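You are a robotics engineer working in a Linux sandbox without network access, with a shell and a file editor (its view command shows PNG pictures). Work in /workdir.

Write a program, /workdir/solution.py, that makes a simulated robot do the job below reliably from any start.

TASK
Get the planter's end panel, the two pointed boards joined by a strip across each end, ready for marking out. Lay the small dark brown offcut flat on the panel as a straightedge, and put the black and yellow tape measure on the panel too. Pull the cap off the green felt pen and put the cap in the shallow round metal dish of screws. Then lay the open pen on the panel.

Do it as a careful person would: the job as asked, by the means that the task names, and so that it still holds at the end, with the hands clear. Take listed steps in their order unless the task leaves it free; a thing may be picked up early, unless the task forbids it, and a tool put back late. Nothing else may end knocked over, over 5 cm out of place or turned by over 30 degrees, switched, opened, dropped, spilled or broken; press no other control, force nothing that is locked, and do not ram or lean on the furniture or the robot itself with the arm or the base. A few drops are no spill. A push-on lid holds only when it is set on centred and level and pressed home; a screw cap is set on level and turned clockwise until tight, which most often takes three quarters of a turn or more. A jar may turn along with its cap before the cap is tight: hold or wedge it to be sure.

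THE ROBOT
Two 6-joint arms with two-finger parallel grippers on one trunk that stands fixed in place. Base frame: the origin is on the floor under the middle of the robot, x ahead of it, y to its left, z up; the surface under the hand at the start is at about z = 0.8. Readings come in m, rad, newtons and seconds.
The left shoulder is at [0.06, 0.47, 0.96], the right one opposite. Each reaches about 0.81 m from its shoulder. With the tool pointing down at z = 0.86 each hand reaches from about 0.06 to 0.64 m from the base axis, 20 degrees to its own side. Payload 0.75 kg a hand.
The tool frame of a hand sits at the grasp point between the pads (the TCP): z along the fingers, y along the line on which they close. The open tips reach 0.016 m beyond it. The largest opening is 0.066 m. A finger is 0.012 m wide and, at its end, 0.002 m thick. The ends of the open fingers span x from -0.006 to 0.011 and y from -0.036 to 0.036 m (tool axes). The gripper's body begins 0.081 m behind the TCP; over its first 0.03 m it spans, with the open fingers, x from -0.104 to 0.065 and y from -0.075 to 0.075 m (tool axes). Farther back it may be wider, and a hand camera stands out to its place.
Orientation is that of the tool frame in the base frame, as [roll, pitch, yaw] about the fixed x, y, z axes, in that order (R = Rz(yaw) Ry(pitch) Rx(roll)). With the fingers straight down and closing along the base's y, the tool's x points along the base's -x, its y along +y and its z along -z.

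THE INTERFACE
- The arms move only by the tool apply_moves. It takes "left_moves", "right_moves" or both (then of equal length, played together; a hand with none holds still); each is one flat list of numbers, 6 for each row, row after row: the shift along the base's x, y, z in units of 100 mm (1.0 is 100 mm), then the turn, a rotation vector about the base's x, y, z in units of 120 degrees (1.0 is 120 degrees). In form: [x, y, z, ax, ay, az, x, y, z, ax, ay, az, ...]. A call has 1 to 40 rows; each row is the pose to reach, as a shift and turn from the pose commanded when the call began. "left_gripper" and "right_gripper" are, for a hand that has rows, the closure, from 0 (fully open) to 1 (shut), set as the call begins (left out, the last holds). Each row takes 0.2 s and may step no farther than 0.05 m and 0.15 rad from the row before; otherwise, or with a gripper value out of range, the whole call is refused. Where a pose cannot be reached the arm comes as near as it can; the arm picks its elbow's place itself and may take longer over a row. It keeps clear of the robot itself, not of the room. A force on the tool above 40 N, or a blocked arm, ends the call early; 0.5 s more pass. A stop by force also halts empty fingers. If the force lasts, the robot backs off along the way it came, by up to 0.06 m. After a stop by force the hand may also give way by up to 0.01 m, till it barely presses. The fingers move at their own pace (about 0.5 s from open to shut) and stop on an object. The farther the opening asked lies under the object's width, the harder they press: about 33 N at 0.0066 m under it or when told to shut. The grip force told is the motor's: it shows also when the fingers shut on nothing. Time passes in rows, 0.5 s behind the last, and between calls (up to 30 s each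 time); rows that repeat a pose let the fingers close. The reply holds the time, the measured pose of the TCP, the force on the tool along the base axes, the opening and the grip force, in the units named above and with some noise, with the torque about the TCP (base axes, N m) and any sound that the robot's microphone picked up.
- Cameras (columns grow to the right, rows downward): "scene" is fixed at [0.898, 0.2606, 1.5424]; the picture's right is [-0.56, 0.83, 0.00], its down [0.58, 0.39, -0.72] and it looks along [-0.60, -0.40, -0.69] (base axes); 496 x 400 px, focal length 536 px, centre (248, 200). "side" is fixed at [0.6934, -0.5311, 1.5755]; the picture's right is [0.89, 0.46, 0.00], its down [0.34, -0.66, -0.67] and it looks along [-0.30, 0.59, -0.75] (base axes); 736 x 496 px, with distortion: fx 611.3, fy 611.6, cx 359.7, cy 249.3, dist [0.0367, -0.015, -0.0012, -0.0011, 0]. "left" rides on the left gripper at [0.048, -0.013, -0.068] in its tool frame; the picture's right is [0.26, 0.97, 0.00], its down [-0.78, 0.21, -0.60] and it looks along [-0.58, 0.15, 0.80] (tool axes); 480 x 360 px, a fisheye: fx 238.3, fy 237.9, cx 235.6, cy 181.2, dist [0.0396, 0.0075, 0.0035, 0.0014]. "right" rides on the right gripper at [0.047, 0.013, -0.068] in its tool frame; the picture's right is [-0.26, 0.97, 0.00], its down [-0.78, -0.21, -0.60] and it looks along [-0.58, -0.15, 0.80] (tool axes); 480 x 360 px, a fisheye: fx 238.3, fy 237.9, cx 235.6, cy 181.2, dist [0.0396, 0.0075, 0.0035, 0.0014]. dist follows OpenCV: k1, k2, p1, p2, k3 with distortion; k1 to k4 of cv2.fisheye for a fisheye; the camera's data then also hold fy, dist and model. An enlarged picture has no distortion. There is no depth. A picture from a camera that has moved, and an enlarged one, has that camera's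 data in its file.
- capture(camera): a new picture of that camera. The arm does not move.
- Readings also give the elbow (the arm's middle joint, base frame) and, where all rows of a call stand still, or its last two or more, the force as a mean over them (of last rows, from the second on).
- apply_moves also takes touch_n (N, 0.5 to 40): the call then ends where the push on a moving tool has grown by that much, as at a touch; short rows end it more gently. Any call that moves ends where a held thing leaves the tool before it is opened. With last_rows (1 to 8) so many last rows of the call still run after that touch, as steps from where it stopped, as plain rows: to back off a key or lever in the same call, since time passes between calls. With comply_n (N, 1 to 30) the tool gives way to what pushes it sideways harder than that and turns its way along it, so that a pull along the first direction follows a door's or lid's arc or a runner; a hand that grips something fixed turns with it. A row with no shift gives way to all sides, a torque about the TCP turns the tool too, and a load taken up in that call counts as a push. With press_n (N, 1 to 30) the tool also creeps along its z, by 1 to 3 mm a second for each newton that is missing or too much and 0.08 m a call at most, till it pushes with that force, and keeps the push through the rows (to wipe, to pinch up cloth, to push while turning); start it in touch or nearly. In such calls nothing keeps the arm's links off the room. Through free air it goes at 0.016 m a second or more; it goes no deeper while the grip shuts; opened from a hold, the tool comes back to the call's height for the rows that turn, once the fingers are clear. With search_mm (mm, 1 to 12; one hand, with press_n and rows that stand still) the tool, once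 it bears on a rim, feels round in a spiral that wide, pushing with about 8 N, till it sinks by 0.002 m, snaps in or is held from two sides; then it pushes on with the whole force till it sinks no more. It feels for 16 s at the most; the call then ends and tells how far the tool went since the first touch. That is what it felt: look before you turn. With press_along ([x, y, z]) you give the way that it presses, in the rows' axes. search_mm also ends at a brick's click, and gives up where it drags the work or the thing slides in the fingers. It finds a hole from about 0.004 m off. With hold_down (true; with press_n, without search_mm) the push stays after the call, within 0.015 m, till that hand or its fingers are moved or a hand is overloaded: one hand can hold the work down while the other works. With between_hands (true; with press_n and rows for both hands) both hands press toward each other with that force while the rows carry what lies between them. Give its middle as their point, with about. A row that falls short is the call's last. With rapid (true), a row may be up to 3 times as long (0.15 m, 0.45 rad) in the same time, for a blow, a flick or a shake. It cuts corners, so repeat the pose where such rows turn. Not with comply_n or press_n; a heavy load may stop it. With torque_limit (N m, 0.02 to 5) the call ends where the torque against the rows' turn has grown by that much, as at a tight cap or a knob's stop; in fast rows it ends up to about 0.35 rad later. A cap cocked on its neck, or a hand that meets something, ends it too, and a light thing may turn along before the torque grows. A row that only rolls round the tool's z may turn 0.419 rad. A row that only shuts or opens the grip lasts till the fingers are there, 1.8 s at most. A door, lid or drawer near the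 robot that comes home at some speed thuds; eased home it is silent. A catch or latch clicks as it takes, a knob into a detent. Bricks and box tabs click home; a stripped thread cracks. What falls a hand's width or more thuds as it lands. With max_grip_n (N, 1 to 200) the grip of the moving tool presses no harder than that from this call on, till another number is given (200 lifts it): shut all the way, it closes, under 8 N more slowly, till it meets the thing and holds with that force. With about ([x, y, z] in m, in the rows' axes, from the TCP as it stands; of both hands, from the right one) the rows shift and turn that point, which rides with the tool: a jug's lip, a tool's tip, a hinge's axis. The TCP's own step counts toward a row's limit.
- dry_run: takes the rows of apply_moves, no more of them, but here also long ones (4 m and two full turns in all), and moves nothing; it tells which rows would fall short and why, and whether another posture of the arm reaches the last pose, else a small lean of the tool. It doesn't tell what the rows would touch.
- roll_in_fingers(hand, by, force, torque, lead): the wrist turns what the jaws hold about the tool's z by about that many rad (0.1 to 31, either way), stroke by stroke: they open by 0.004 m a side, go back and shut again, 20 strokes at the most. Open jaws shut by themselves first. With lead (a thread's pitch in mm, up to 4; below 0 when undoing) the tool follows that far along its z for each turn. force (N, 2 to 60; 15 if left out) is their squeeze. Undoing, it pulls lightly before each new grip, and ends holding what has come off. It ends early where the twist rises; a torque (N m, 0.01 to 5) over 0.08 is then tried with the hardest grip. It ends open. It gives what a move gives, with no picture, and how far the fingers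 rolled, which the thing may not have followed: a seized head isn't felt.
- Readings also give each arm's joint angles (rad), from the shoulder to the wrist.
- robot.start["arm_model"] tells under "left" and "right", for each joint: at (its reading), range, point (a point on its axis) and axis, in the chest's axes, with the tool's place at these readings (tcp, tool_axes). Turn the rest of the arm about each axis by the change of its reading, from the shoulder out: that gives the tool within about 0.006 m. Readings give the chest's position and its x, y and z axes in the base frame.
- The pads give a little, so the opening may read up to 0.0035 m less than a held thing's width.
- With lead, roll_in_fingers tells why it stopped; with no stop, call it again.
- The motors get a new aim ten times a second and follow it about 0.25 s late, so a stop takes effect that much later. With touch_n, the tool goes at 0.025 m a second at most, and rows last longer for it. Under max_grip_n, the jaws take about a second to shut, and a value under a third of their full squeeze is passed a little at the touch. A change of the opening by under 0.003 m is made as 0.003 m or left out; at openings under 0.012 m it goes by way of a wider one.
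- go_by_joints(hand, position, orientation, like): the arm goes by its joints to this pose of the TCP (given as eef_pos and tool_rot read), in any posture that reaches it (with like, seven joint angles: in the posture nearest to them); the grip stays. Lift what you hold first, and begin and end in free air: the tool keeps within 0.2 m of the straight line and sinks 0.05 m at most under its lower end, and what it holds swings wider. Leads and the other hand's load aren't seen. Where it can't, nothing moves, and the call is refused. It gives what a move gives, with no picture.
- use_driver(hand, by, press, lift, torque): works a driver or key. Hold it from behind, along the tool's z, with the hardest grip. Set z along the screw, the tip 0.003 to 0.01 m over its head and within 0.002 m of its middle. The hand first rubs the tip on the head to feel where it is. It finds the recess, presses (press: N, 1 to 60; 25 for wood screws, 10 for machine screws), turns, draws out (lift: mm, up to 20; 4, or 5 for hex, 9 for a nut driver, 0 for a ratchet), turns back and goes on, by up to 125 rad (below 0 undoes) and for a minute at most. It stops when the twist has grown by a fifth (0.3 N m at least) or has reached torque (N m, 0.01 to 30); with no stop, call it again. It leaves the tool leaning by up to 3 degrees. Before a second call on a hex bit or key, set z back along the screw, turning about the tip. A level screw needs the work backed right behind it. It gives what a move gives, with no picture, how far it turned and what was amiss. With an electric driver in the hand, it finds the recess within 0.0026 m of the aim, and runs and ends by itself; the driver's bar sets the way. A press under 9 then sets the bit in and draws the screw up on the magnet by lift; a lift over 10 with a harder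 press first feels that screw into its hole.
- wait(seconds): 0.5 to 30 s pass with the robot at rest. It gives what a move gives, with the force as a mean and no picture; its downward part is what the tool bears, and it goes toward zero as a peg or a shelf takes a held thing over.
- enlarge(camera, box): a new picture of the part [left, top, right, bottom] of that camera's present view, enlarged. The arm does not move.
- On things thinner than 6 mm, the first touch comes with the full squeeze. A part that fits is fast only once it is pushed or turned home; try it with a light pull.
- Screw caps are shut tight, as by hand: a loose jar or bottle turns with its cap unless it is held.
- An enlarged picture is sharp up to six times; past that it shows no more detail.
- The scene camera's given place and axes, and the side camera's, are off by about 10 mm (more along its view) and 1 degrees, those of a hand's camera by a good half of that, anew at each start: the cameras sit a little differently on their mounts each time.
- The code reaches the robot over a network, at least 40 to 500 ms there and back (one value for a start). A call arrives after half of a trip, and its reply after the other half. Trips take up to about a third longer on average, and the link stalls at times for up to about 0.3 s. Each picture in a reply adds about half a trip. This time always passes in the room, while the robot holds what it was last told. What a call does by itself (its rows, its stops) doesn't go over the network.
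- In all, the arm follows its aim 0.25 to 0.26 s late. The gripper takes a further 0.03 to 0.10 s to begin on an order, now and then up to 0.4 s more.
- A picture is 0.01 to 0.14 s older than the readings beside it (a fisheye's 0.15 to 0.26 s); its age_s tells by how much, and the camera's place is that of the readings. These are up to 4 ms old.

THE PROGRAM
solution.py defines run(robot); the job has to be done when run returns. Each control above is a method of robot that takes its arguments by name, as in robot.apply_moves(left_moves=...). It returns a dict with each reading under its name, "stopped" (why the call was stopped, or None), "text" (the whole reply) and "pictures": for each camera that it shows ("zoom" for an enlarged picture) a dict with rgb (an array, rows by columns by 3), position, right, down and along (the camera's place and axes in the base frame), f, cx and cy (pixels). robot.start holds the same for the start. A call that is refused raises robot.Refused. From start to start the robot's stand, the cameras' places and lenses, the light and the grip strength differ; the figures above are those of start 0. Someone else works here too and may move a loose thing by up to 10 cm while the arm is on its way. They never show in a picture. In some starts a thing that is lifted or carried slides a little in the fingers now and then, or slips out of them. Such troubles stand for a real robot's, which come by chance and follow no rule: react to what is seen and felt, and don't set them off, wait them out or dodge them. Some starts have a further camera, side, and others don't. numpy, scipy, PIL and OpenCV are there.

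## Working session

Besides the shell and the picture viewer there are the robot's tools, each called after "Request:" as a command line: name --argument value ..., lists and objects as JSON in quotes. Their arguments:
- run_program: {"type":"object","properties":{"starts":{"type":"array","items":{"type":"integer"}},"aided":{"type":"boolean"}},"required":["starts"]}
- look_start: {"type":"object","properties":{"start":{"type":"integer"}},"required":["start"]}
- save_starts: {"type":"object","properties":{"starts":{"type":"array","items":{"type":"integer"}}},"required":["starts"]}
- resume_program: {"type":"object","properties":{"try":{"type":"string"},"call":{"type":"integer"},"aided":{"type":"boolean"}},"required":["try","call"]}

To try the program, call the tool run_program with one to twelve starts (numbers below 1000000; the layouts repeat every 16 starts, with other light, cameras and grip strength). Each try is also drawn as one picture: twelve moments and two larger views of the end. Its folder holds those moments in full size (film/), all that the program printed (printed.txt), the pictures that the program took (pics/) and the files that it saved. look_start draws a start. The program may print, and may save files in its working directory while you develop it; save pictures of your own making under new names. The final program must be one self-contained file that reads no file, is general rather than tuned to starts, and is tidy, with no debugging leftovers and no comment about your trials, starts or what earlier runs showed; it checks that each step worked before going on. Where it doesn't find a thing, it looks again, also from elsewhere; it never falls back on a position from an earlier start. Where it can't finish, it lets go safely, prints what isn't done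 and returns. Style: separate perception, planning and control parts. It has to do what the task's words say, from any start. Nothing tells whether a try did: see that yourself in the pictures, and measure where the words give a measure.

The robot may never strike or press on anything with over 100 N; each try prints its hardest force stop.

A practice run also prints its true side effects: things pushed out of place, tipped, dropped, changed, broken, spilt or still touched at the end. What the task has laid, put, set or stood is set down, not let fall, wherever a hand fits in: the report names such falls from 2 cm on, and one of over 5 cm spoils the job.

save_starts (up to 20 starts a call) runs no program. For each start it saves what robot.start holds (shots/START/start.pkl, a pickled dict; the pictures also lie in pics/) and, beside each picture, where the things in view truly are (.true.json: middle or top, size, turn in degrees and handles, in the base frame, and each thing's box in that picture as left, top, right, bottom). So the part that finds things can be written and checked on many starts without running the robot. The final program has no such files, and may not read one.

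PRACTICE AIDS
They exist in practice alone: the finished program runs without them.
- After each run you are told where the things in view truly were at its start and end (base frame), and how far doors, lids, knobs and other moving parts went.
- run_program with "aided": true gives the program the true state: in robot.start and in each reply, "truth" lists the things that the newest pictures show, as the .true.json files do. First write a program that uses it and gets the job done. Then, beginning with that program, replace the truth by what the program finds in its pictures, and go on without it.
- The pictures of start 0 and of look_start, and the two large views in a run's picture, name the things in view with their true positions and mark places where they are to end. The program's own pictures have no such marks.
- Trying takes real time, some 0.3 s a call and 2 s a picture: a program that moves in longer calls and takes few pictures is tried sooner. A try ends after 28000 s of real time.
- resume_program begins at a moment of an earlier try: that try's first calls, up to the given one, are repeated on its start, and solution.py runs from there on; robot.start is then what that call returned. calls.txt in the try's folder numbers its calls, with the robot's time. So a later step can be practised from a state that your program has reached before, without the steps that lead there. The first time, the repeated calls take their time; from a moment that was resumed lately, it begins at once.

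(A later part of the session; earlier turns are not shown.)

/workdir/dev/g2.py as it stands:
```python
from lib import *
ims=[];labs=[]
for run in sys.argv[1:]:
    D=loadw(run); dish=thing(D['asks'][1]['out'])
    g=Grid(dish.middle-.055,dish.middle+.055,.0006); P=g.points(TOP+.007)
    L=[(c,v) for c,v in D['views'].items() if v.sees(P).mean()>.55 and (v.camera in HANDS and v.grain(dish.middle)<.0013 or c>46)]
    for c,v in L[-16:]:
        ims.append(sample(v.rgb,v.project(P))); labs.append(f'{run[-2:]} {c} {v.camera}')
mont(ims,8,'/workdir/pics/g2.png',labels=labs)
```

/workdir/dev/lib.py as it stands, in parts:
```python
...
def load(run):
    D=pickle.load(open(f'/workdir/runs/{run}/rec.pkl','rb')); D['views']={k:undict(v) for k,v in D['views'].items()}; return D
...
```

Request:
run_program --starts '[19,25]'

```text
start 19: the program ran to its end; ended at 716 s after 357 calls; force stops 0; side effects: none; picture: runs/015_start19/film.png
truly, at the start (base frame, m): dark offcut middle [0.5, 0.1, 0.81], turned -90.0 degrees; planter end panel middle [0.52, -0.07, 0.819], turned 0.0 degrees; tape measure middle [0.44, -0.25, 0.827], turned 0.0 degrees; felt pen middle [0.32, 0.142, 0.804], turned -91.0 degrees; tape lock middle [0.478, -0.25, 0.833], slid to -0.0 (shut 0.0, open 0.008); pen cap middle [0.261, 0.142, 0.805], turned -91.0 degrees; wood screw middle [0.455, 0.249, 0.807], turned -12.0 degrees; wood screw middle [0.474, 0.249, 0.807], turned -12.0 degrees; wood screw middle [0.467, 0.251, 0.807], turned 168.0 degrees; screw dish middle [0.48, 0.25, 0.808], turned -90.0 degrees; wood screw middle [0.493, 0.249, 0.807], turned -12.0 degrees; wood screw middle [0.486, 0.251, 0.807], turned 168.0 degrees; wood screw middle [0.505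, 0.251, 0.807], turned 168.0 degrees; brown screw box left flap middle [0.648, 0.164, 0.91], turned to 6.0 degrees (shut 0.0, open 110.0); brown screw box lock tab middle [0.703, 0.113, 0.912], turned to 22.0 degrees (shut -89.0, open 110.0); brown screw box middle [0.713, 0.142, 0.854], turned -18.0 degrees
truly, at the end (base frame, m): dark offcut middle [0.451, -0.018, 0.829], turned 0.0 degrees; planter end panel middle [0.52, -0.07, 0.819], turned 0.0 degrees; tape measure middle [0.529, -0.134, 0.845], turned 0.0 degrees; felt pen middle [0.464, -0.078, 0.822], turned 90.0 degrees; wood screw middle [0.465, 0.247, 0.807], turned 160.0 degrees; wood screw middle [0.456, 0.248, 0.807], turned -12.0 degrees; wood screw middle [0.474, 0.254, 0.807], turned 168.0 degrees; started screw middle [0.62, -0.603, 0.845], turned -90.0 degrees; wood screw middle [0.486, 0.247, 0.807], turned 167.0 degrees; screw dish middle [0.48, 0.248, 0.808], turned -90.0 degrees; wood screw middle [0.504, 0.246, 0.807], turned 169.0 degrees; wood screw middle [0.493, 0.248, 0.807], turned -12.0 degrees; pen cap middle [0.48, 0.221, 0.809], turned -90.0 degrees; wood chip middle [0.619, 0.367, 0.801], turned 25.0 degrees; short batten middle [0.663, -0.603, 0.827], turned 0.0 degrees
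truly, parts that move: tape lock slides from 0 (shut) to 8 (open) mm: -0 at the start, -0 to -0 on the way, -0 at the end; brown screw box left flap turns from 0 (shut) to 110 (open) degrees: 6 at the start, 6 to 6 on the way, 6 at the end; brown screw box lock tab turns from -89 (shut) to 110 (open) degrees: 22 at the start, 22 to 22 on the way, 22 at the end; brown screw box lid turns from 0 (shut) to 170 (open) degrees: 177.2 at the start, 177.2 to 177.2 on the way, 177.2 at the end; brown screw box right flap turns from 0 (shut) to 110 (open) degrees: 14 at the start, 14 to 14 on the way, 14 at the end; tape hook slides from 0 (shut) to 56 (open) mm: -0 at the start, -0 to -0 on the way, -0 at the end
[54] no hand can take the offcut as it lies; making way
[86] no hand can take the offcut as it lies; making way
[132] the offcut has left the left hand; trying again
[134] the left hand was stopped: stopped in row 1 (left hand): the held thing left the tool; the commanded pose is now the mea
[357] Done: the panel is ready for marking out
357 calls

start 25: the program ran to its end; ended at 464 s after 277 calls; force stops 0; side effects: none; picture: runs/015_start25/film.png
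truly, at the start (base frame, m): dark offcut middle [0.5, 0.1, 0.81], turned -90.0 degrees; planter end panel middle [0.52, -0.07, 0.819], turned 0.0 degrees; tape measure middle [0.44, -0.25, 0.827], turned 0.0 degrees; felt pen middle [0.32, 0.142, 0.804], turned -91.0 degrees; tape lock middle [0.478, -0.25, 0.833], slid to -0.0 (shut 0.0, open 0.008); tape hook middle [0.45, -0.25, 0.806], slid to -0.0 (shut 0.0, open 0.056)
truly, at the end (base frame, m): dark offcut middle [0.45, -0.018, 0.829], turned 0.0 degrees; planter end panel middle [0.52, -0.07, 0.819], turned 0.0 degrees; tape measure middle [0.526, -0.136, 0.845], turned 1.0 degrees; felt pen middle [0.462, -0.076, 0.822], turned 90.0 degrees; wood screw middle [0.467, 0.251, 0.807], turned 168.0 degrees; wood screw middle [0.455, 0.249, 0.807], turned -12.0 degrees; wood screw middle [0.486, 0.251, 0.807], turned 168.0 degrees; wood screw middle [0.474, 0.249, 0.807], turned -12.0 degrees; screw dish middle [0.48, 0.25, 0.808], turned -90.0 degrees; wood screw middle [0.505, 0.251, 0.807], turned 168.0 degrees; wood screw middle [0.493, 0.249, 0.807], turned -12.0 degrees; pen cap middle [0.48, 0.222, 0.809], turned -89.0 degrees; short batten middle [0.663, -0.604, 0.827], turned 0.0 degrees
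truly, parts that move: tape lock slides from 0 (shut) to 8 (open) mm: -0 at the start, -0 to -0 on the way, -0 at the end; tape hook slides from 0 (shut) to 56 (open) mm: -0 at the start, -0 to -0 on the way, -0 at the end; brown screw box left flap turns from 0 (shut) to 110 (open) degrees: 6 at the start, 6 to 6 on the way, 6 at the end; brown screw box lid turns from 0 (shut) to 170 (open) degrees: 177.2 at the start, 177.2 to 177.2 on the way, 177.2 at the end; brown screw box lock tab turns from -89 (shut) to 110 (open) degrees: 22 at the start, 22 to 22 on the way, 22 at the end; brown screw box right flap turns from 0 (shut) to 110 (open) degrees: 14 at the start, 14 to 14 on the way, 14 at the end
[277] Done: the panel is ready for marking out
277 calls
```

```bash
cd /workdir; grep -v -E "confirm (PANEL|DISH|PEN|CARTON|TAPE)" runs/015_start19/log.txt | sed -n '24,105p' | cut -c1-175
```

```text
  [46] #4 find offcut 14 -> OFFCUT [504.4 100.5 810.5] yaw 89.8 pitch 0 c=0.72 s=0.74/5.7 1.7s
  [46] #5 find tape 14 -> TAPE_STANDING [ 443.8 -249.2  827. ] yaw -0.1 pitch -0 c=0.68 s=0.68/5.6 4.9s
  [46] #6 find pen 14 -> PEN [318.2 143.6 805.2] yaw -0.7 pitch -0 c=0.83 s=0.85/4.5 3.0s
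  [46] #7 find_clutter  14 -> 4  0.3s
[48] move left [504. 100. 901.] yaw -91 lean 40 miss [-0.  -0.6  0.8] 0.3deg n=2 F=[-18.2, 10.5, 1.1] w=0.066 t=137.7
[50] move left [504. 100. 866.] yaw -90 lean 40 miss [-0.3 -0.9 -0.2] 0.2deg n=2 F=[1.4, -0.7, 4.8] w=0.066 t=141.0
  [54] #11 confirm OFFCUT 3 -> None s=0.00/1.5 0.0s
  [54] #12 find offcut 3 -> OFFCUT [557.9 119.  810.5] yaw 90.6 pitch 0 c=0.80 s=0.86/1.5 0.3s
no hand can take the offcut as it lies; making way
[56] grip left [504. 100. 863.] yaw -90 lean 40  n=1 F=[-1.3, 0.8, 3.7] w=0.066 t=148.9
[58] move left [503. 100. 899.] yaw -90 lean 40 miss [-0.3 -0.1 -0.7] 0.3deg n=2 F=[11.0, -6.6, -5.9] w=0.066 t=152.4
[59] move left [557. 120. 885.] yaw -55 lean 40 miss [-0.3 -0.2  1.7] 0.2deg n=1 F=[13.5, -7.2, -1.1] w=0.066 t=156.7
  [63] #18 confirm OFFCUT 3 -> OFFCUT [557.8 119.5 810.5] yaw 90.6 pitch 0 c=0.80 d=0.5 s=0.77/1.7 0.0s
[64] grip left [557. 119. 885.] yaw -55 lean 40  n=1 F=[16.3, -7.4, -2.6] w=0.0 t=162.5
[66] move left [557. 121. 857.] yaw -55 lean 40 miss [-0.2  0.6 -1. ] 0.2deg n=2 F=[-15.6, 8.6, 1.7] w=0.0 t=165.9
[74] lower left [558. 120. 840.] yaw -55 lean 40 miss [ 1.  -0.2  2. ] 0.3deg n=10 F=[-0.6, 1.4, 10.1] w=0.0 t=177.1
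[77] move left [537. 134. 882.] yaw -56 lean 42 miss [-2.2  1.1 -2.4] 0.5deg n=2 F=[-2.0, 1.2, -9.6] w=0.0 t=184.4
[78] move left [525. 191. 926.] yaw -70 lean 11 miss [ 0.3 -0.1  7.1] 0.8deg n=1 F=[-20.9, 12.0, -3.2] w=0.0 t=187.6
[79] grip left [525. 191. 926.] yaw -71 lean 11  n=1 F=[-4.6, 2.2, -1.0] w=0.066 t=190.2
[82] move left [497. 147. 927.] yaw -0 lean 1 miss [-0.2 -0.7  0.5] 1.3deg n=1 F=[-21.6, 17.9, -4.5] w=0.066 t=197.3
  [86] #21 find offcut 4 -> OFFCUT [553.4 121.8 810.5] yaw 90.5 pitch -0 c=0.79 s=0.82/2.9 0.5s
  [86] #25 confirm OFFCUT 4 -> OFFCUT [553.4 121.8 810.5] yaw 90.5 pitch -0 c=0.79 d=0.0 s=0.79/2.9 0.0s
no hand can take the offcut as it lies; making way
[90] move left [552. 123. 881.] yaw -55 lean 40 miss [-0.9  0.3 -1.5] 0.3deg n=3 F=[-1.9, 0.6, -9.5] w=0.066 t=213.1
  [94] #31 confirm OFFCUT 3 -> OFFCUT [553.3 122.  810.5] yaw 90.6 pitch -0 c=0.79 d=0.4 s=0.77/1.7 0.0s
[95] grip left [554. 123. 885.] yaw -55 lean 40  n=1 F=[-0.5, 0.1, -7.6] w=0.0 t=218.9
[97] move left [552. 123. 857.] yaw -55 lean 40 miss [-0.9  0.3 -1. ] 0.3deg n=2 F=[-15.2, 9.8, 3.0] w=0.0 t=222.3
[105] lower left [554. 122. 840.] yaw -55 lean 40 miss [ 1.1 -0.8  1.7] 0.4deg n=10 F=[-1.2, -0.7, 10.5] w=0.0 t=233.4
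[108] move left [533. 137. 883.] yaw -56 lean 42 miss [-2.7  1.8 -1.9] 0.7deg n=2 F=[3.8, -3.2, -7.7] w=0.0 t=240.7
[109] move left [528. 171. 935.] yaw -70 lean 1 miss [ 0.2 -2.4  8.3] 0.9deg n=1 F=[-25.6, 17.7, -6.5] w=0.0 t=244.7
[110] grip left [528. 171. 935.] yaw -70 lean 1  n=1 F=[-1.3, 1.5, -2.0] w=0.066 t=247.3
[113] move left [494. 150. 924.] yaw -0 lean 0 miss [ 0.7 -0.1 -2.6] 0.1deg n=1 F=[24.5, -18.9, 2.1] w=0.066 t=254.2
  [117] #34 find offcut 4 -> OFFCUT [548.4 124.6 810.5] yaw 90.5 pitch -0 c=0.75 s=0.78/2.9 0.4s
  [117] #38 confirm OFFCUT 4 -> OFFCUT [548.4 124.6 810.5] yaw 90.5 pitch -0 c=0.75 d=0.0 s=0.75/2.9 0.0s
[119] move left [548. 125. 903.] yaw -90 lean 40 miss [-0.2  0.3  3. ] 0.5deg n=2 F=[14.6, -6.5, -1.0] w=0.066 t=266.2
[121] move left [549. 125. 863.] yaw -89 lean 40 miss [ 0.8  0.4 -2.5] 0.4deg n=2 F=[-22.7, 8.6, 2.3] w=0.066 t=269.8
  [125] #44 confirm OFFCUT 3 -> OFFCUT [548.4 125.3 810.5] yaw 90.2 pitch 0 c=0.75 d=0.8 s=0.80/1.7 0.0s
[126] grip left [550. 125. 864.] yaw -89 lean 40  n=1 F=[-14.6, 5.6, 1.8] w=0.066 t=275.2
[127] move left [549. 125. 839.] yaw -90 lean 40 miss [ 0.5  0.2 -2.4] 0.4deg n=1 F=[5.3, -0.5, 5.0] w=0.066 t=277.0
[129] lower left [546. 126. 819.] yaw -89 lean 40 miss [-2.1  0.4 -1.6] 0.8deg n=3 F=[-18.7, 8.9, 5.9] w=0.066 t=279.8
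[130] grip left [549. 125. 819.] yaw -89 lean 40  n=1 F=[-17.3, 6.6, 4.4] w=0.049 t=281.8
[132] move left [547. 126. 840.] yaw -89 lean 40 miss [-1.1  0.5 -1.3] 0.3deg n=2 F=[-3.4, -0.1, -8.2] w=0.0391 t=285.2
the offcut has left the left hand; trying again
  !call 134 stopped in row 1 (left hand): the held thing left the tool; the commanded pose is now the measured one stopped in row 1 (left hand): the held thing left the tool; 
the left hand was stopped: stopped in row 1 (left hand): the held thing left the tool; the commanded pose is now the measured one; trying again
[137] move left [548. 125. 899.] yaw -89 lean 40 miss [ 0.3 -0.3 -0.7] 0.3deg n=2 F=[-0.9, -1.5, -8.1] w=0.0 t=294.4
[138] move left [542. 182. 921.] yaw -70 lean 11 miss [0.8 0.1 2.7] 0.7deg n=1 F=[19.2, -10.4, -1.8] w=0.0 t=297.3
[139] grip left [542. 182. 921.] yaw -70 lean 11  n=1 F=[4.3, -2.3, 0.7] w=0.066 t=299.9
[142] move left [490. 140. 920.] yaw -0 lean 10 miss [-2.   1.6  1.2] 0.3deg n=1 F=[20.5, -17.2, 1.3] w=0.066 t=307.1
  [146] #47 find offcut 4 -> OFFCUT [548.1 124.7 810.5] yaw 90.9 pitch -0 c=0.74 s=0.79/3.3 0.4s
  [146] #53 confirm OFFCUT 4 -> OFFCUT [548.1 124.7 810.5] yaw 90.9 pitch -0 c=0.74 d=0.0 s=0.74/3.2 0.0s
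[148] move left [548. 125. 898.] yaw -89 lean 40 miss [-0.5  0.8 -1.9] 0.5deg n=2 F=[4.3, -2.2, 6.3] w=0.066 t=319.3
[149] move left [549. 125. 866.] yaw -89 lean 40 miss [ 0.6  0.5 -0.3] 0.3deg n=1 F=[5.4, -2.3, 6.6] w=0.066 t=321.3
  [153] #59 confirm OFFCUT 3 -> OFFCUT [548.2 125.  810.5] yaw 90.4 pitch -0 c=0.74 d=0.8 s=0.73/1.7 0.0s
[154] grip left [549. 125. 863.] yaw -89 lean 40  n=1 F=[0.1, -0.1, 4.7] w=0.066 t=326.7
[155] move left [548. 125. 840.] yaw -90 lean 40 miss [-0.7 -0.2 -0.9] 0.1deg n=1 F=[1.7, -0.2, 4.9] w=0.066 t=328.5
[159] lower left [548. 126. 821.] yaw -90 lean 40 miss [-0.4  0.7  0.2] 0.2deg n=5 F=[-17.7, 7.8, 3.7] w=0.066 t=334.1
[160] grip left [548. 126. 821.] yaw -90 lean 40  n=1 F=[-16.6, 9.5, 4.2] w=0.049 t=336.1
[162] move left [549. 126. 846.] yaw -90 lean 40 miss [0.4 0.  3.2] 0.3deg n=2 F=[21.6, -9.9, -7.1] w=0.049 t=339.6
[163] move left [549. 125. 876.] yaw -90 lean 40 miss [ 0.4 -0.7  2. ] 0.3deg n=1 F=[2.6, -1.9, -9.7] w=0.049 t=341.6
[165] move left [453. -15. 874.] yaw 0 lean 39 miss [0.4 0.1 0.1] 0.9deg n=2 F=[12.4, -21.3, -1.5] w=0.049 t=350.8
[166] move left [453. -15. 869.] yaw -0 lean 40 miss [0.3 0.7 1. ] 0.2deg n=1 F=[2.5, -2.3, 4.4] w=0.049 t=352.2
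  [170] #60 confirm_held OFFCUT 3 -> OFFCUT [ 7.9 -1.  12.7] yaw -1.0 pitch -38 c=0.00 d=6.4 s=0.80/1.6 0.4s
[172] move left [451. -15. 871.] yaw -1 lean 38 miss [-0.3  1.1 -1.7] 0.6deg n=2 F=[-2.6, 5.9, -7.2] w=0.049 t=359.4
  [176] #66 confirm_held OFFCUT 3 -> OFFCUT [ 7.2 -0.6 12.6] yaw -0.8 pitch -38 c=0.00 d=1.4 s=0.80/1.6 0.4s
[177] move left [452. -16. 867.] yaw 0 lean 38 miss [0.8 0.  2.9] 0.5deg n=1 F=[1.5, -5.0, 4.7] w=0.049 t=365.2
[185] lower left [453. -16. 844.] yaw 0 lean 38 miss [ 1.3 -0.6 -0.8] 0.3deg n=9 F=[0.0, -3.3, 10.8] w=0.049 t=376.4
[186] grip left [451. -15. 837.] yaw -0 lean 38  n=1 F=[1.6, -2.5, 6.7] w=0.0589 t=377.9
[188] move left [450. -15. 857.] yaw -0 lean 37 miss [-1.4  0.3 -0.1] 0.4deg n=2 F=[-1.4, 2.6, -8.9] w=0.0589 t=381.5
[189] move left [450. -15. 893.] yaw -0 lean 38 miss [0.  0.  0.8] 0.2deg n=1 F=[0.3, 2.5, -8.8] w=0.0589 t=383.6
[190] move left [450. -14. 902.] yaw -0 lean 38 miss [0.1 0.5 2.2] 0.1deg n=1 F=[0.5, 2.3, -8.7] w=0.0589 t=385.0
[192] move left [ 299.  499. 1051.] yaw 0 lean 0 miss [-1.3 -0.9  0.6] 0.3deg n=2 F=[1.3, -1.0, -9.6] w=0.0589 t=391.6
[194] move right [404. -42. 917.] yaw 14 lean 10 miss [-0.1 -0.2  0.4] 0.5deg n=2 F=[-11.2, -17.7, -1.9] w=0.066 t=397.8
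[197] move right [462. -73. 917.] yaw 84 lean 10 miss [ 0.3 -0.1  0.6] 1.1deg n=1 F=[-16.5, -15.8, -2.6] w=0.066 t=405.0
  [201] #72 find offcut 4 -> OFFCUT [454.6 -16.2 829.5] yaw -0.9 pitch -0 c=0.73 s=0.75/3.0 0.5s
  [201] #78 confirm OFFCUT 4 -> OFFCUT [454.6 -16.2 829.5] yaw -0.9 pitch -0 c=0.73 d=0.1 s=0.73/3.0 0.0s
[203] move right [ 443. -252.  898.] yaw -0 lean 25 miss [-0.5 -3.3 -2.5] 0.4deg n=2 F=[11.4, 9.8, -2.9] w=0.066 t=416.2
[204] move right [ 442. -251.  881.] yaw -0 lean 25 miss [-1.8 -1.6 -0. ] 0.3deg n=1 F=[1.5, 1.2, 5.0] w=0.066 t=417.8
  [208] #84 confirm OFFCUT 3 -> OFFCUT [455.1 -17.2 829.5] yaw 0.3 pitch -0 c=0.73 d=2.2 s=0.67/1.4 0.0s
[209] grip right [ 441. -251.  879.] yaw -0 lean 25  n=1 F=[-2.8, -1.7, 3.0] w=0.0559 t=423.1
[210] move right [ 442. -251.  854.] yaw -1 lean 25 miss [-1.5 -2.3 -1.5] 0.2deg n=1 F=[0.7, 0.0, 5.7] w=0.0559 t=425.1
[214] lower right [ 444. -248.  835.] yaw -1 lean 25 miss [ 0.7  0.7 -0.6] 0.4deg n=5 F=[-1.5, 0.7, 6.0] w=0.0559 t=430.7
```

View /workdir/runs/015_start19/film.png

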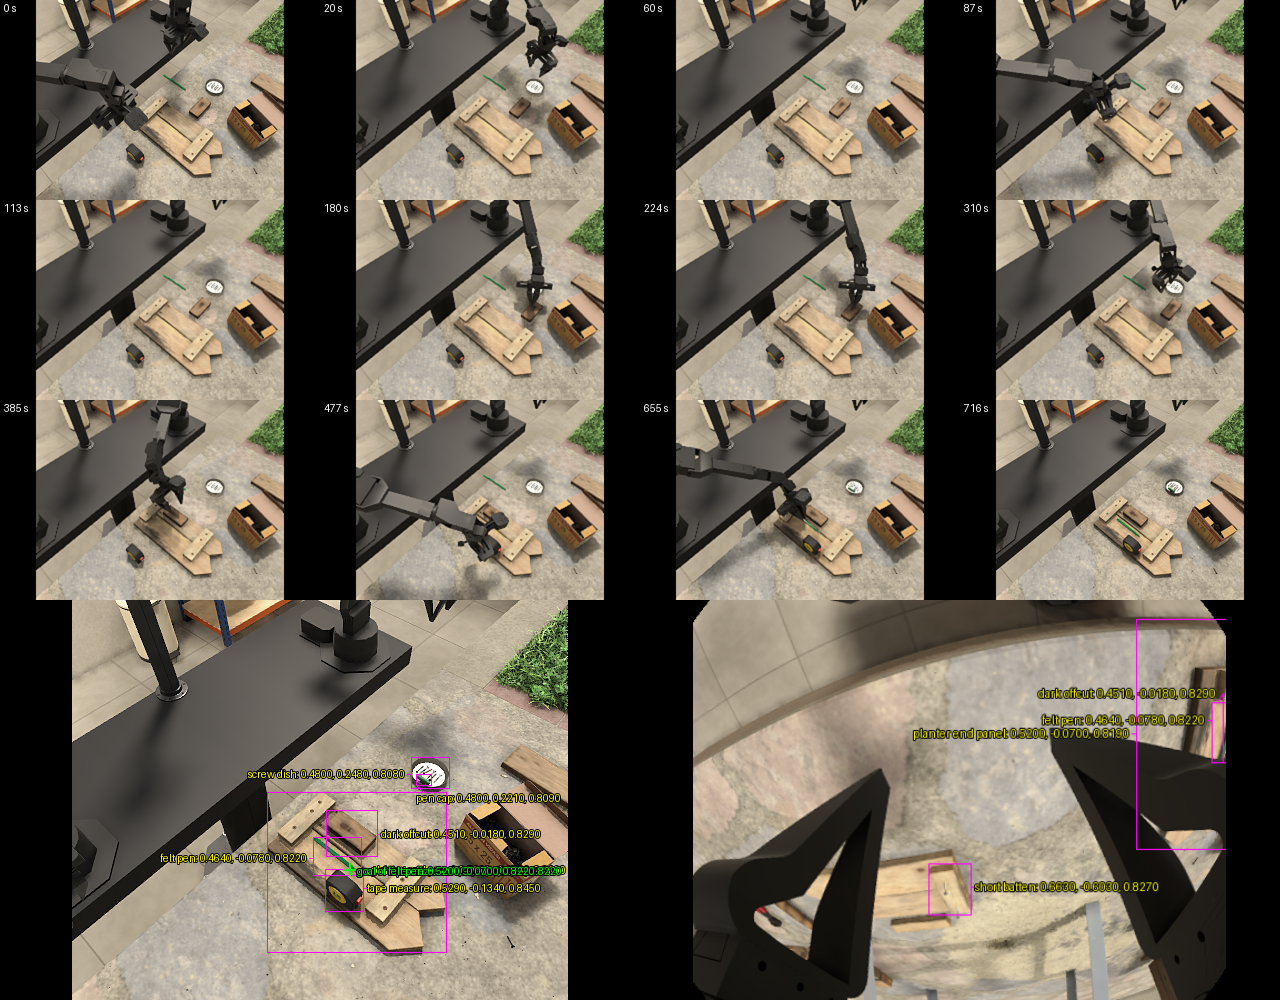

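```bash
cd /workdir; for s in 19 25; do grep -A14 "confirm_held CAP" runs/015_start$s/log.txt | grep -v -E "confirm (PANEL|PEN|CARTON|TAPE|OFF)" | cut -c1-175; grep "find dish" runs/015_start$s/log.txt; grep "find cap" runs/015_start$s/log.txt; done; cd dev; python g2.py 015_start19
```

```text
  [290] #110 confirm_held CAP 2 -> None s=0.26/0.2 0.1s
  [290] #112 confirm DISH 2 -> DISH [484.3 250.  800. ] yaw 0.0 pitch -0 c=0.58 d=1.0 s=0.62/1.5 0.0s
[292] move left [483. 223. 848.] yaw -0 lean 31 miss [-1.5  0.2 -1. ] 0.1deg n=2 F=[-10.2, 10.0, 2.1] w=0.0094 t=586.0
[297] lower left [484. 222. 827.] yaw -0 lean 31 miss [-1.  -0.6 -2.4] 0.4deg n=7 F=[-2.3, 2.0, 3.1] w=0.0094 t=593.0
[298] grip left [482. 223. 826.] yaw -0 lean 31  n=1 F=[-6.7, 5.4, 2.8] w=0.0136 t=594.5
[300] move left [483. 223. 845.] yaw 0 lean 31 miss [ 0.7  0.4 -0.4] 0.4deg n=2 F=[0.4, -0.2, -9.6] w=0.0136 t=598.3
[301] move left [484. 223. 881.] yaw 0 lean 31 miss [ 0.6 -0.4  0.4] 0.3deg n=1 F=[-2.0, 0.4, -10.5] w=0.0136 t=600.2
[303] move left [481. 259. 927.] yaw -66 lean 0 miss [ 0.6 -0.2  0.6] 0.3deg n=2 F=[-16.9, 8.0, -3.4] w=0.0136 t=606.8
[304] grip left [481. 259. 927.] yaw -66 lean 0  n=1 F=[-16.6, 8.9, -3.6] w=0.066 t=608.4
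[308] move right [400.  53. 876.] yaw 71 lean 35 miss [-0.2  0.2 -0.4] 0.4deg n=2 F=[13.0, 17.4, -4.0] w=0.0067 t=614.0
[310] move right [ 416. -360.  874.] yaw 71 lean 35 miss [-3.8  0.4 -2.4] 0.7deg n=2 F=[11.0, 1.2, -5.3] w=0.0067 t=621.8
[311] move right [ 418. -360.  855.] yaw 71 lean 35 miss [-2.5 -0.3  1.5] 0.3deg n=1 F=[1.4, -1.5, 6.7] w=0.0067 t=623.6
[312] move left [447. 232. 922.] yaw 4 lean 0 miss [-0.5 -0.3 -4.1] 0.5deg n=1 F=[11.4, -7.2, -1.9] w=0.066 t=628.1
  [315] #116 find cap 3 -> CAP [485.6 221.6 809.2] yaw 179.2 pitch -0 c=0.79 s=0.79/3.0 0.3s
  [46] #1 find dish 14 -> DISH [485.3 249.8 800. ] yaw 0.0 pitch -0 c=0.58 s=0.58/5.3 0.7s
  [315] #116 find cap 3 -> CAP [485.6 221.6 809.2] yaw 179.2 pitch -0 c=0.79 s=0.79/3.0 0.3s
  [211] #60 confirm_held CAP 3 -> None s=0.09/0.5 0.1s
  [211] #62 confirm DISH 3 -> DISH [481.4 249.7 800. ] yaw -0.0 pitch -0 c=0.56 d=1.2 s=0.55/2.1 0.1s
[213] move left [480. 222. 850.] yaw -0 lean 32 miss [ 0.1 -0.9  0.5] 0.3deg n=2 F=[-7.3, 3.5, 3.6] w=0.0094 t=366.0
[217] lower left [479. 223. 829.] yaw -0 lean 32 miss [-0.3  0.8  0. ] 0.2deg n=6 F=[-0.9, -0.1, 4.6] w=0.0094 t=370.4
[218] grip left [479. 223. 829.] yaw -0 lean 32  n=1 F=[-2.2, 0.9, 4.8] w=0.0143 t=371.6
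[220] move left [479. 223. 850.] yaw -1 lean 32 miss [ 0.1 -0.   1. ] 0.3deg n=2 F=[-1.3, 2.7, -10.8] w=0.0143 t=374.7
[221] move left [480. 223. 885.] yaw -0 lean 32 miss [ 1.1 -0.5  0.7] 0.4deg n=1 F=[-1.9, 0.7, -10.7] w=0.0143 t=376.4
[223] move left [481. 259. 929.] yaw -65 lean 0 miss [ 2.3 -0.7  2.6] 0.4deg n=2 F=[-19.9, 8.5, -3.7] w=0.0143 t=382.6
[224] grip left [482. 260. 929.] yaw -65 lean 0  n=1 F=[-7.4, 2.4, 1.3] w=0.066 t=384.0
[227] move left [447. 233. 924.] yaw 5 lean 0 miss [ 1.5 -0.5 -2.5] 0.3deg n=1 F=[18.2, -9.4, 0.4] w=0.066 t=389.8
  [231] #66 find cap 4 -> CAP [483.3 223.1 809.2] yaw 179.3 pitch 0 c=0.78 s=0.78/4.0 0.3s
  [231] #68 confirm DISH 4 -> DISH [482.4 250.6 800. ] yaw 0.0 pitch -0 c=0.56 d=1.4 s=0.48/4.0 0.1s
  [46] #1 find dish 14 -> DISH [482.6 249.9 800. ] yaw 0.0 pitch -0 c=0.56 s=0.56/5.5 0.7s
  [231] #66 find cap 4 -> CAP [483.3 223.1 809.2] yaw 179.3 pitch 0 c=0.78 s=0.78/4.0 0.3s
```

View /workdir/pics/g2.png

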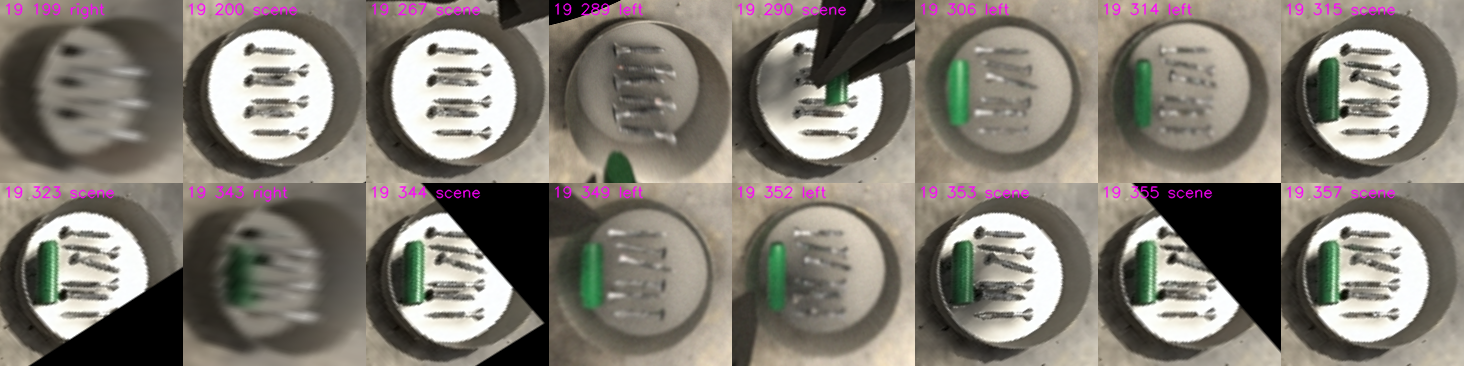

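```bash
cd /workdir; sed -n '290,301p' runs/015_start19/calls.txt | tr '\n' ';'; python - <<'E'
import pickle
D=pickle.load(open('runs/015_start19/rec.pkl','rb'))
for i in range(290,301):
    n,k,r=D['calls'][i]; print(i+1,n,r.get('left_eef_pos'),r.get('left_ft_force'),r.get('left_width'))
E
cat > solution.py <<'E'
def show(robot,tag):
    r=robot.capture(camera='scene')
    print(tag,[(t['name'][-4:],t['centre'],t.get('yaw'),t.get('tilt')) for t in r['truth'] if t['name'] in('wood screw','pen cap','screw dish')])
def run(robot):
    show(robot,'before')
    robot.apply_moves(left_moves=[0]*18,left_gripper=1-0.014/0.066)
    show(robot,'opened')
E
```

```text
290 582.8 s enlarge;291 584.6 s apply_moves;292 586.0 s apply_moves;293 587.4 s apply_moves;294 588.7 s apply_moves;295 590.1 s apply_moves;296 591.5 s apply_moves;297 593.0 s apply_moves;298 594.5 s apply_moves;299 596.8 s apply_moves;300 598.3 s apply_moves;301 600.2 s apply_moves;291 apply_moves [0.4857, 0.2261, 0.8526] [2.1, -3.2, 6.1] 0.0094
292 apply_moves [0.4833, 0.2258, 0.8471] [-10.2, 10.0, 2.1] 0.0094
293 apply_moves [0.4841, 0.2244, 0.8423] [-10.5, 8.7, 4.7] 0.0094
294 apply_moves [0.4867, 0.2246, 0.8392] [2.4, -2.8, 5.9] 0.0094
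295 apply_moves [0.4853, 0.2263, 0.8342] [3.4, -2.1, 6.1] 0.0094
296 apply_moves [0.4843, 0.2248, 0.8299] [-1.1, 1.1, 5.2] 0.0094
297 apply_moves [0.4839, 0.225, 0.8259] [-2.3, 2.0, 3.1] 0.0094
298 apply_moves [0.4826, 0.2253, 0.8246] [-6.7, 5.4, 2.8] 0.0136
299 apply_moves [0.4814, 0.2256, 0.8389] [-0.9, 0.9, -9.1] 0.0136
300 apply_moves [0.4831, 0.2257, 0.844] [0.4, -0.2, -9.6] 0.0136
301 apply_moves [0.4835, 0.2252, 0.879] [-2.0, 0.4, -10.5] 0.0136
```

Request:
resume_program --try "015_start19" --call 297 --aided true

```text
start 19: the program ran to its end; ended at 596 s after 3 calls; force stops 0; side effects: pen is still touched; picture: runs/016_start19/film.png
truly, at the start (base frame, m): dark offcut middle [0.5, 0.1, 0.81], turned -90.0 degrees; planter end panel middle [0.52, -0.07, 0.819], turned 0.0 degrees; tape measure middle [0.44, -0.25, 0.827], turned 0.0 degrees; felt pen middle [0.32, 0.142, 0.804], turned -91.0 degrees; tape lock middle [0.478, -0.25, 0.833], slid to -0.0 (shut 0.0, open 0.008); pen cap middle [0.261, 0.142, 0.805], turned -91.0 degrees; wood screw middle [0.455, 0.249, 0.807], turned -12.0 degrees; wood screw middle [0.474, 0.249, 0.807], turned -12.0 degrees; wood screw middle [0.467, 0.251, 0.807], turned 168.0 degrees; screw dish middle [0.48, 0.25, 0.808], turned -90.0 degrees; wood screw middle [0.493, 0.249, 0.807], turned -12.0 degrees; wood screw middle [0.486, 0.251, 0.807], turned 168.0 degrees; wood screw middle [0.505, 0.251, 0.807], turned 168.0 degrees; brown screw box left flap middle [0.648, 0.164, 0.91], turned to 6.0 degrees (shut 0.0, open 110.0); brown screw box lock tab middle [0.703, 0.113, 0.912], turned to 22.0 degrees (shut -89.0, open 110.0); brown screw box middle [0.713, 0.142, 0.854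], turned -18.0 degrees
truly, at the end (base frame, m): dark offcut middle [0.451, -0.017, 0.829], turned 0.0 degrees; planter end panel middle [0.52, -0.07, 0.819], turned 0.0 degrees; tape measure middle [0.529, -0.133, 0.845], turned 0.0 degrees; felt pen middle [0.407, 0.085, 0.84], turned 162.0 degrees; pen cap middle [0.479, 0.223, 0.809], turned -90.0 degrees; screw dish middle [0.48, 0.248, 0.808], turned -90.0 degrees; wood screw middle [0.455, 0.248, 0.807], turned -12.0 degrees; brown screw box left flap middle [0.648, 0.164, 0.91], turned to 6.0 degrees (shut 0.0, open 110.0); brown screw box middle [0.713, 0.142, 0.854], turned -18.0 degrees; tape lock middle [0.567, -0.133, 0.852], slid to -0.0 (shut 0.0, open 0.008); brown screw box lock tab middle [0.703, 0.113, 0.912], turned to 22.0 degrees (shut -89.0, open 110.0); brown screw box lid middle [0.738, 0.22, 0.913], turned to 177.2 degrees (shut 0.0, open 170.0); wood chip middle [0.727, 0.053, 0.801], turned -40.0 degrees; brown screw box right flap middle [0.778, 0.12, 0.912], turned to 14.0 degrees (shut 0.0, open 110.0); stray black screw middle [0.822, 0.012, 0.802], turned 39.0 degrees
truly, parts that move: tape lock slides from 0 (shut) to 8 (open) mm: -0 at the start, -0 to -0 on the way, -0 at the end; brown screw box left flap turns from 0 (shut) to 110 (open) degrees: 6 at the start, 6 to 6 on the way, 6 at the end; brown screw box lock tab turns from -89 (shut) to 110 (open) degrees: 22 at the start, 22 to 22 on the way, 22 at the end; brown screw box lid turns from 0 (shut) to 170 (open) degrees: 177.2 at the start, 177.2 to 177.2 on the way, 177.2 at the end; brown screw box right flap turns from 0 (shut) to 110 (open) degrees: 14 at the start, 14 to 14 on the way, 14 at the end
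before [(' cap', [0.48, 0.222, 0.819], -89.0, 89), ('crew', [0.474, 0.249, 0.807], -12.0, 86), ('crew', [0.493, 0.249, 0.807], -12.0, 86), ('dish', [0.48, 0.25, 0.808], -90.0, 0), ('crew', [0.455, 0.249, 0.807], -12.0, 86), ('crew', [0.486, 0.251, 0.807], 168.0, 86), ('crew', [0.467, 0.251, 0.807], 168.0, 86), ('crew', [0.505, 0.251, 0.807], 168.0, 86)]
opened [(' cap', [0.479, 0.223, 0.809], -90.0, 90), ('crew', [0.493, 0.248, 0.807], -12.0, 86), ('crew', [0.474, 0.253, 0.807], 175.0, 86), ('dish', [0.48, 0.248, 0.808], -90.0, 0), ('crew', [0.455, 0.248, 0.807], -12.0, 86), ('crew', [0.485, 0.247, 0.807], 168.0, 86), ('crew', [0.464, 0.248, 0.807], 160.0, 86), ('crew', [0.504, 0.247, 0.807], 168.0, 86)]
```

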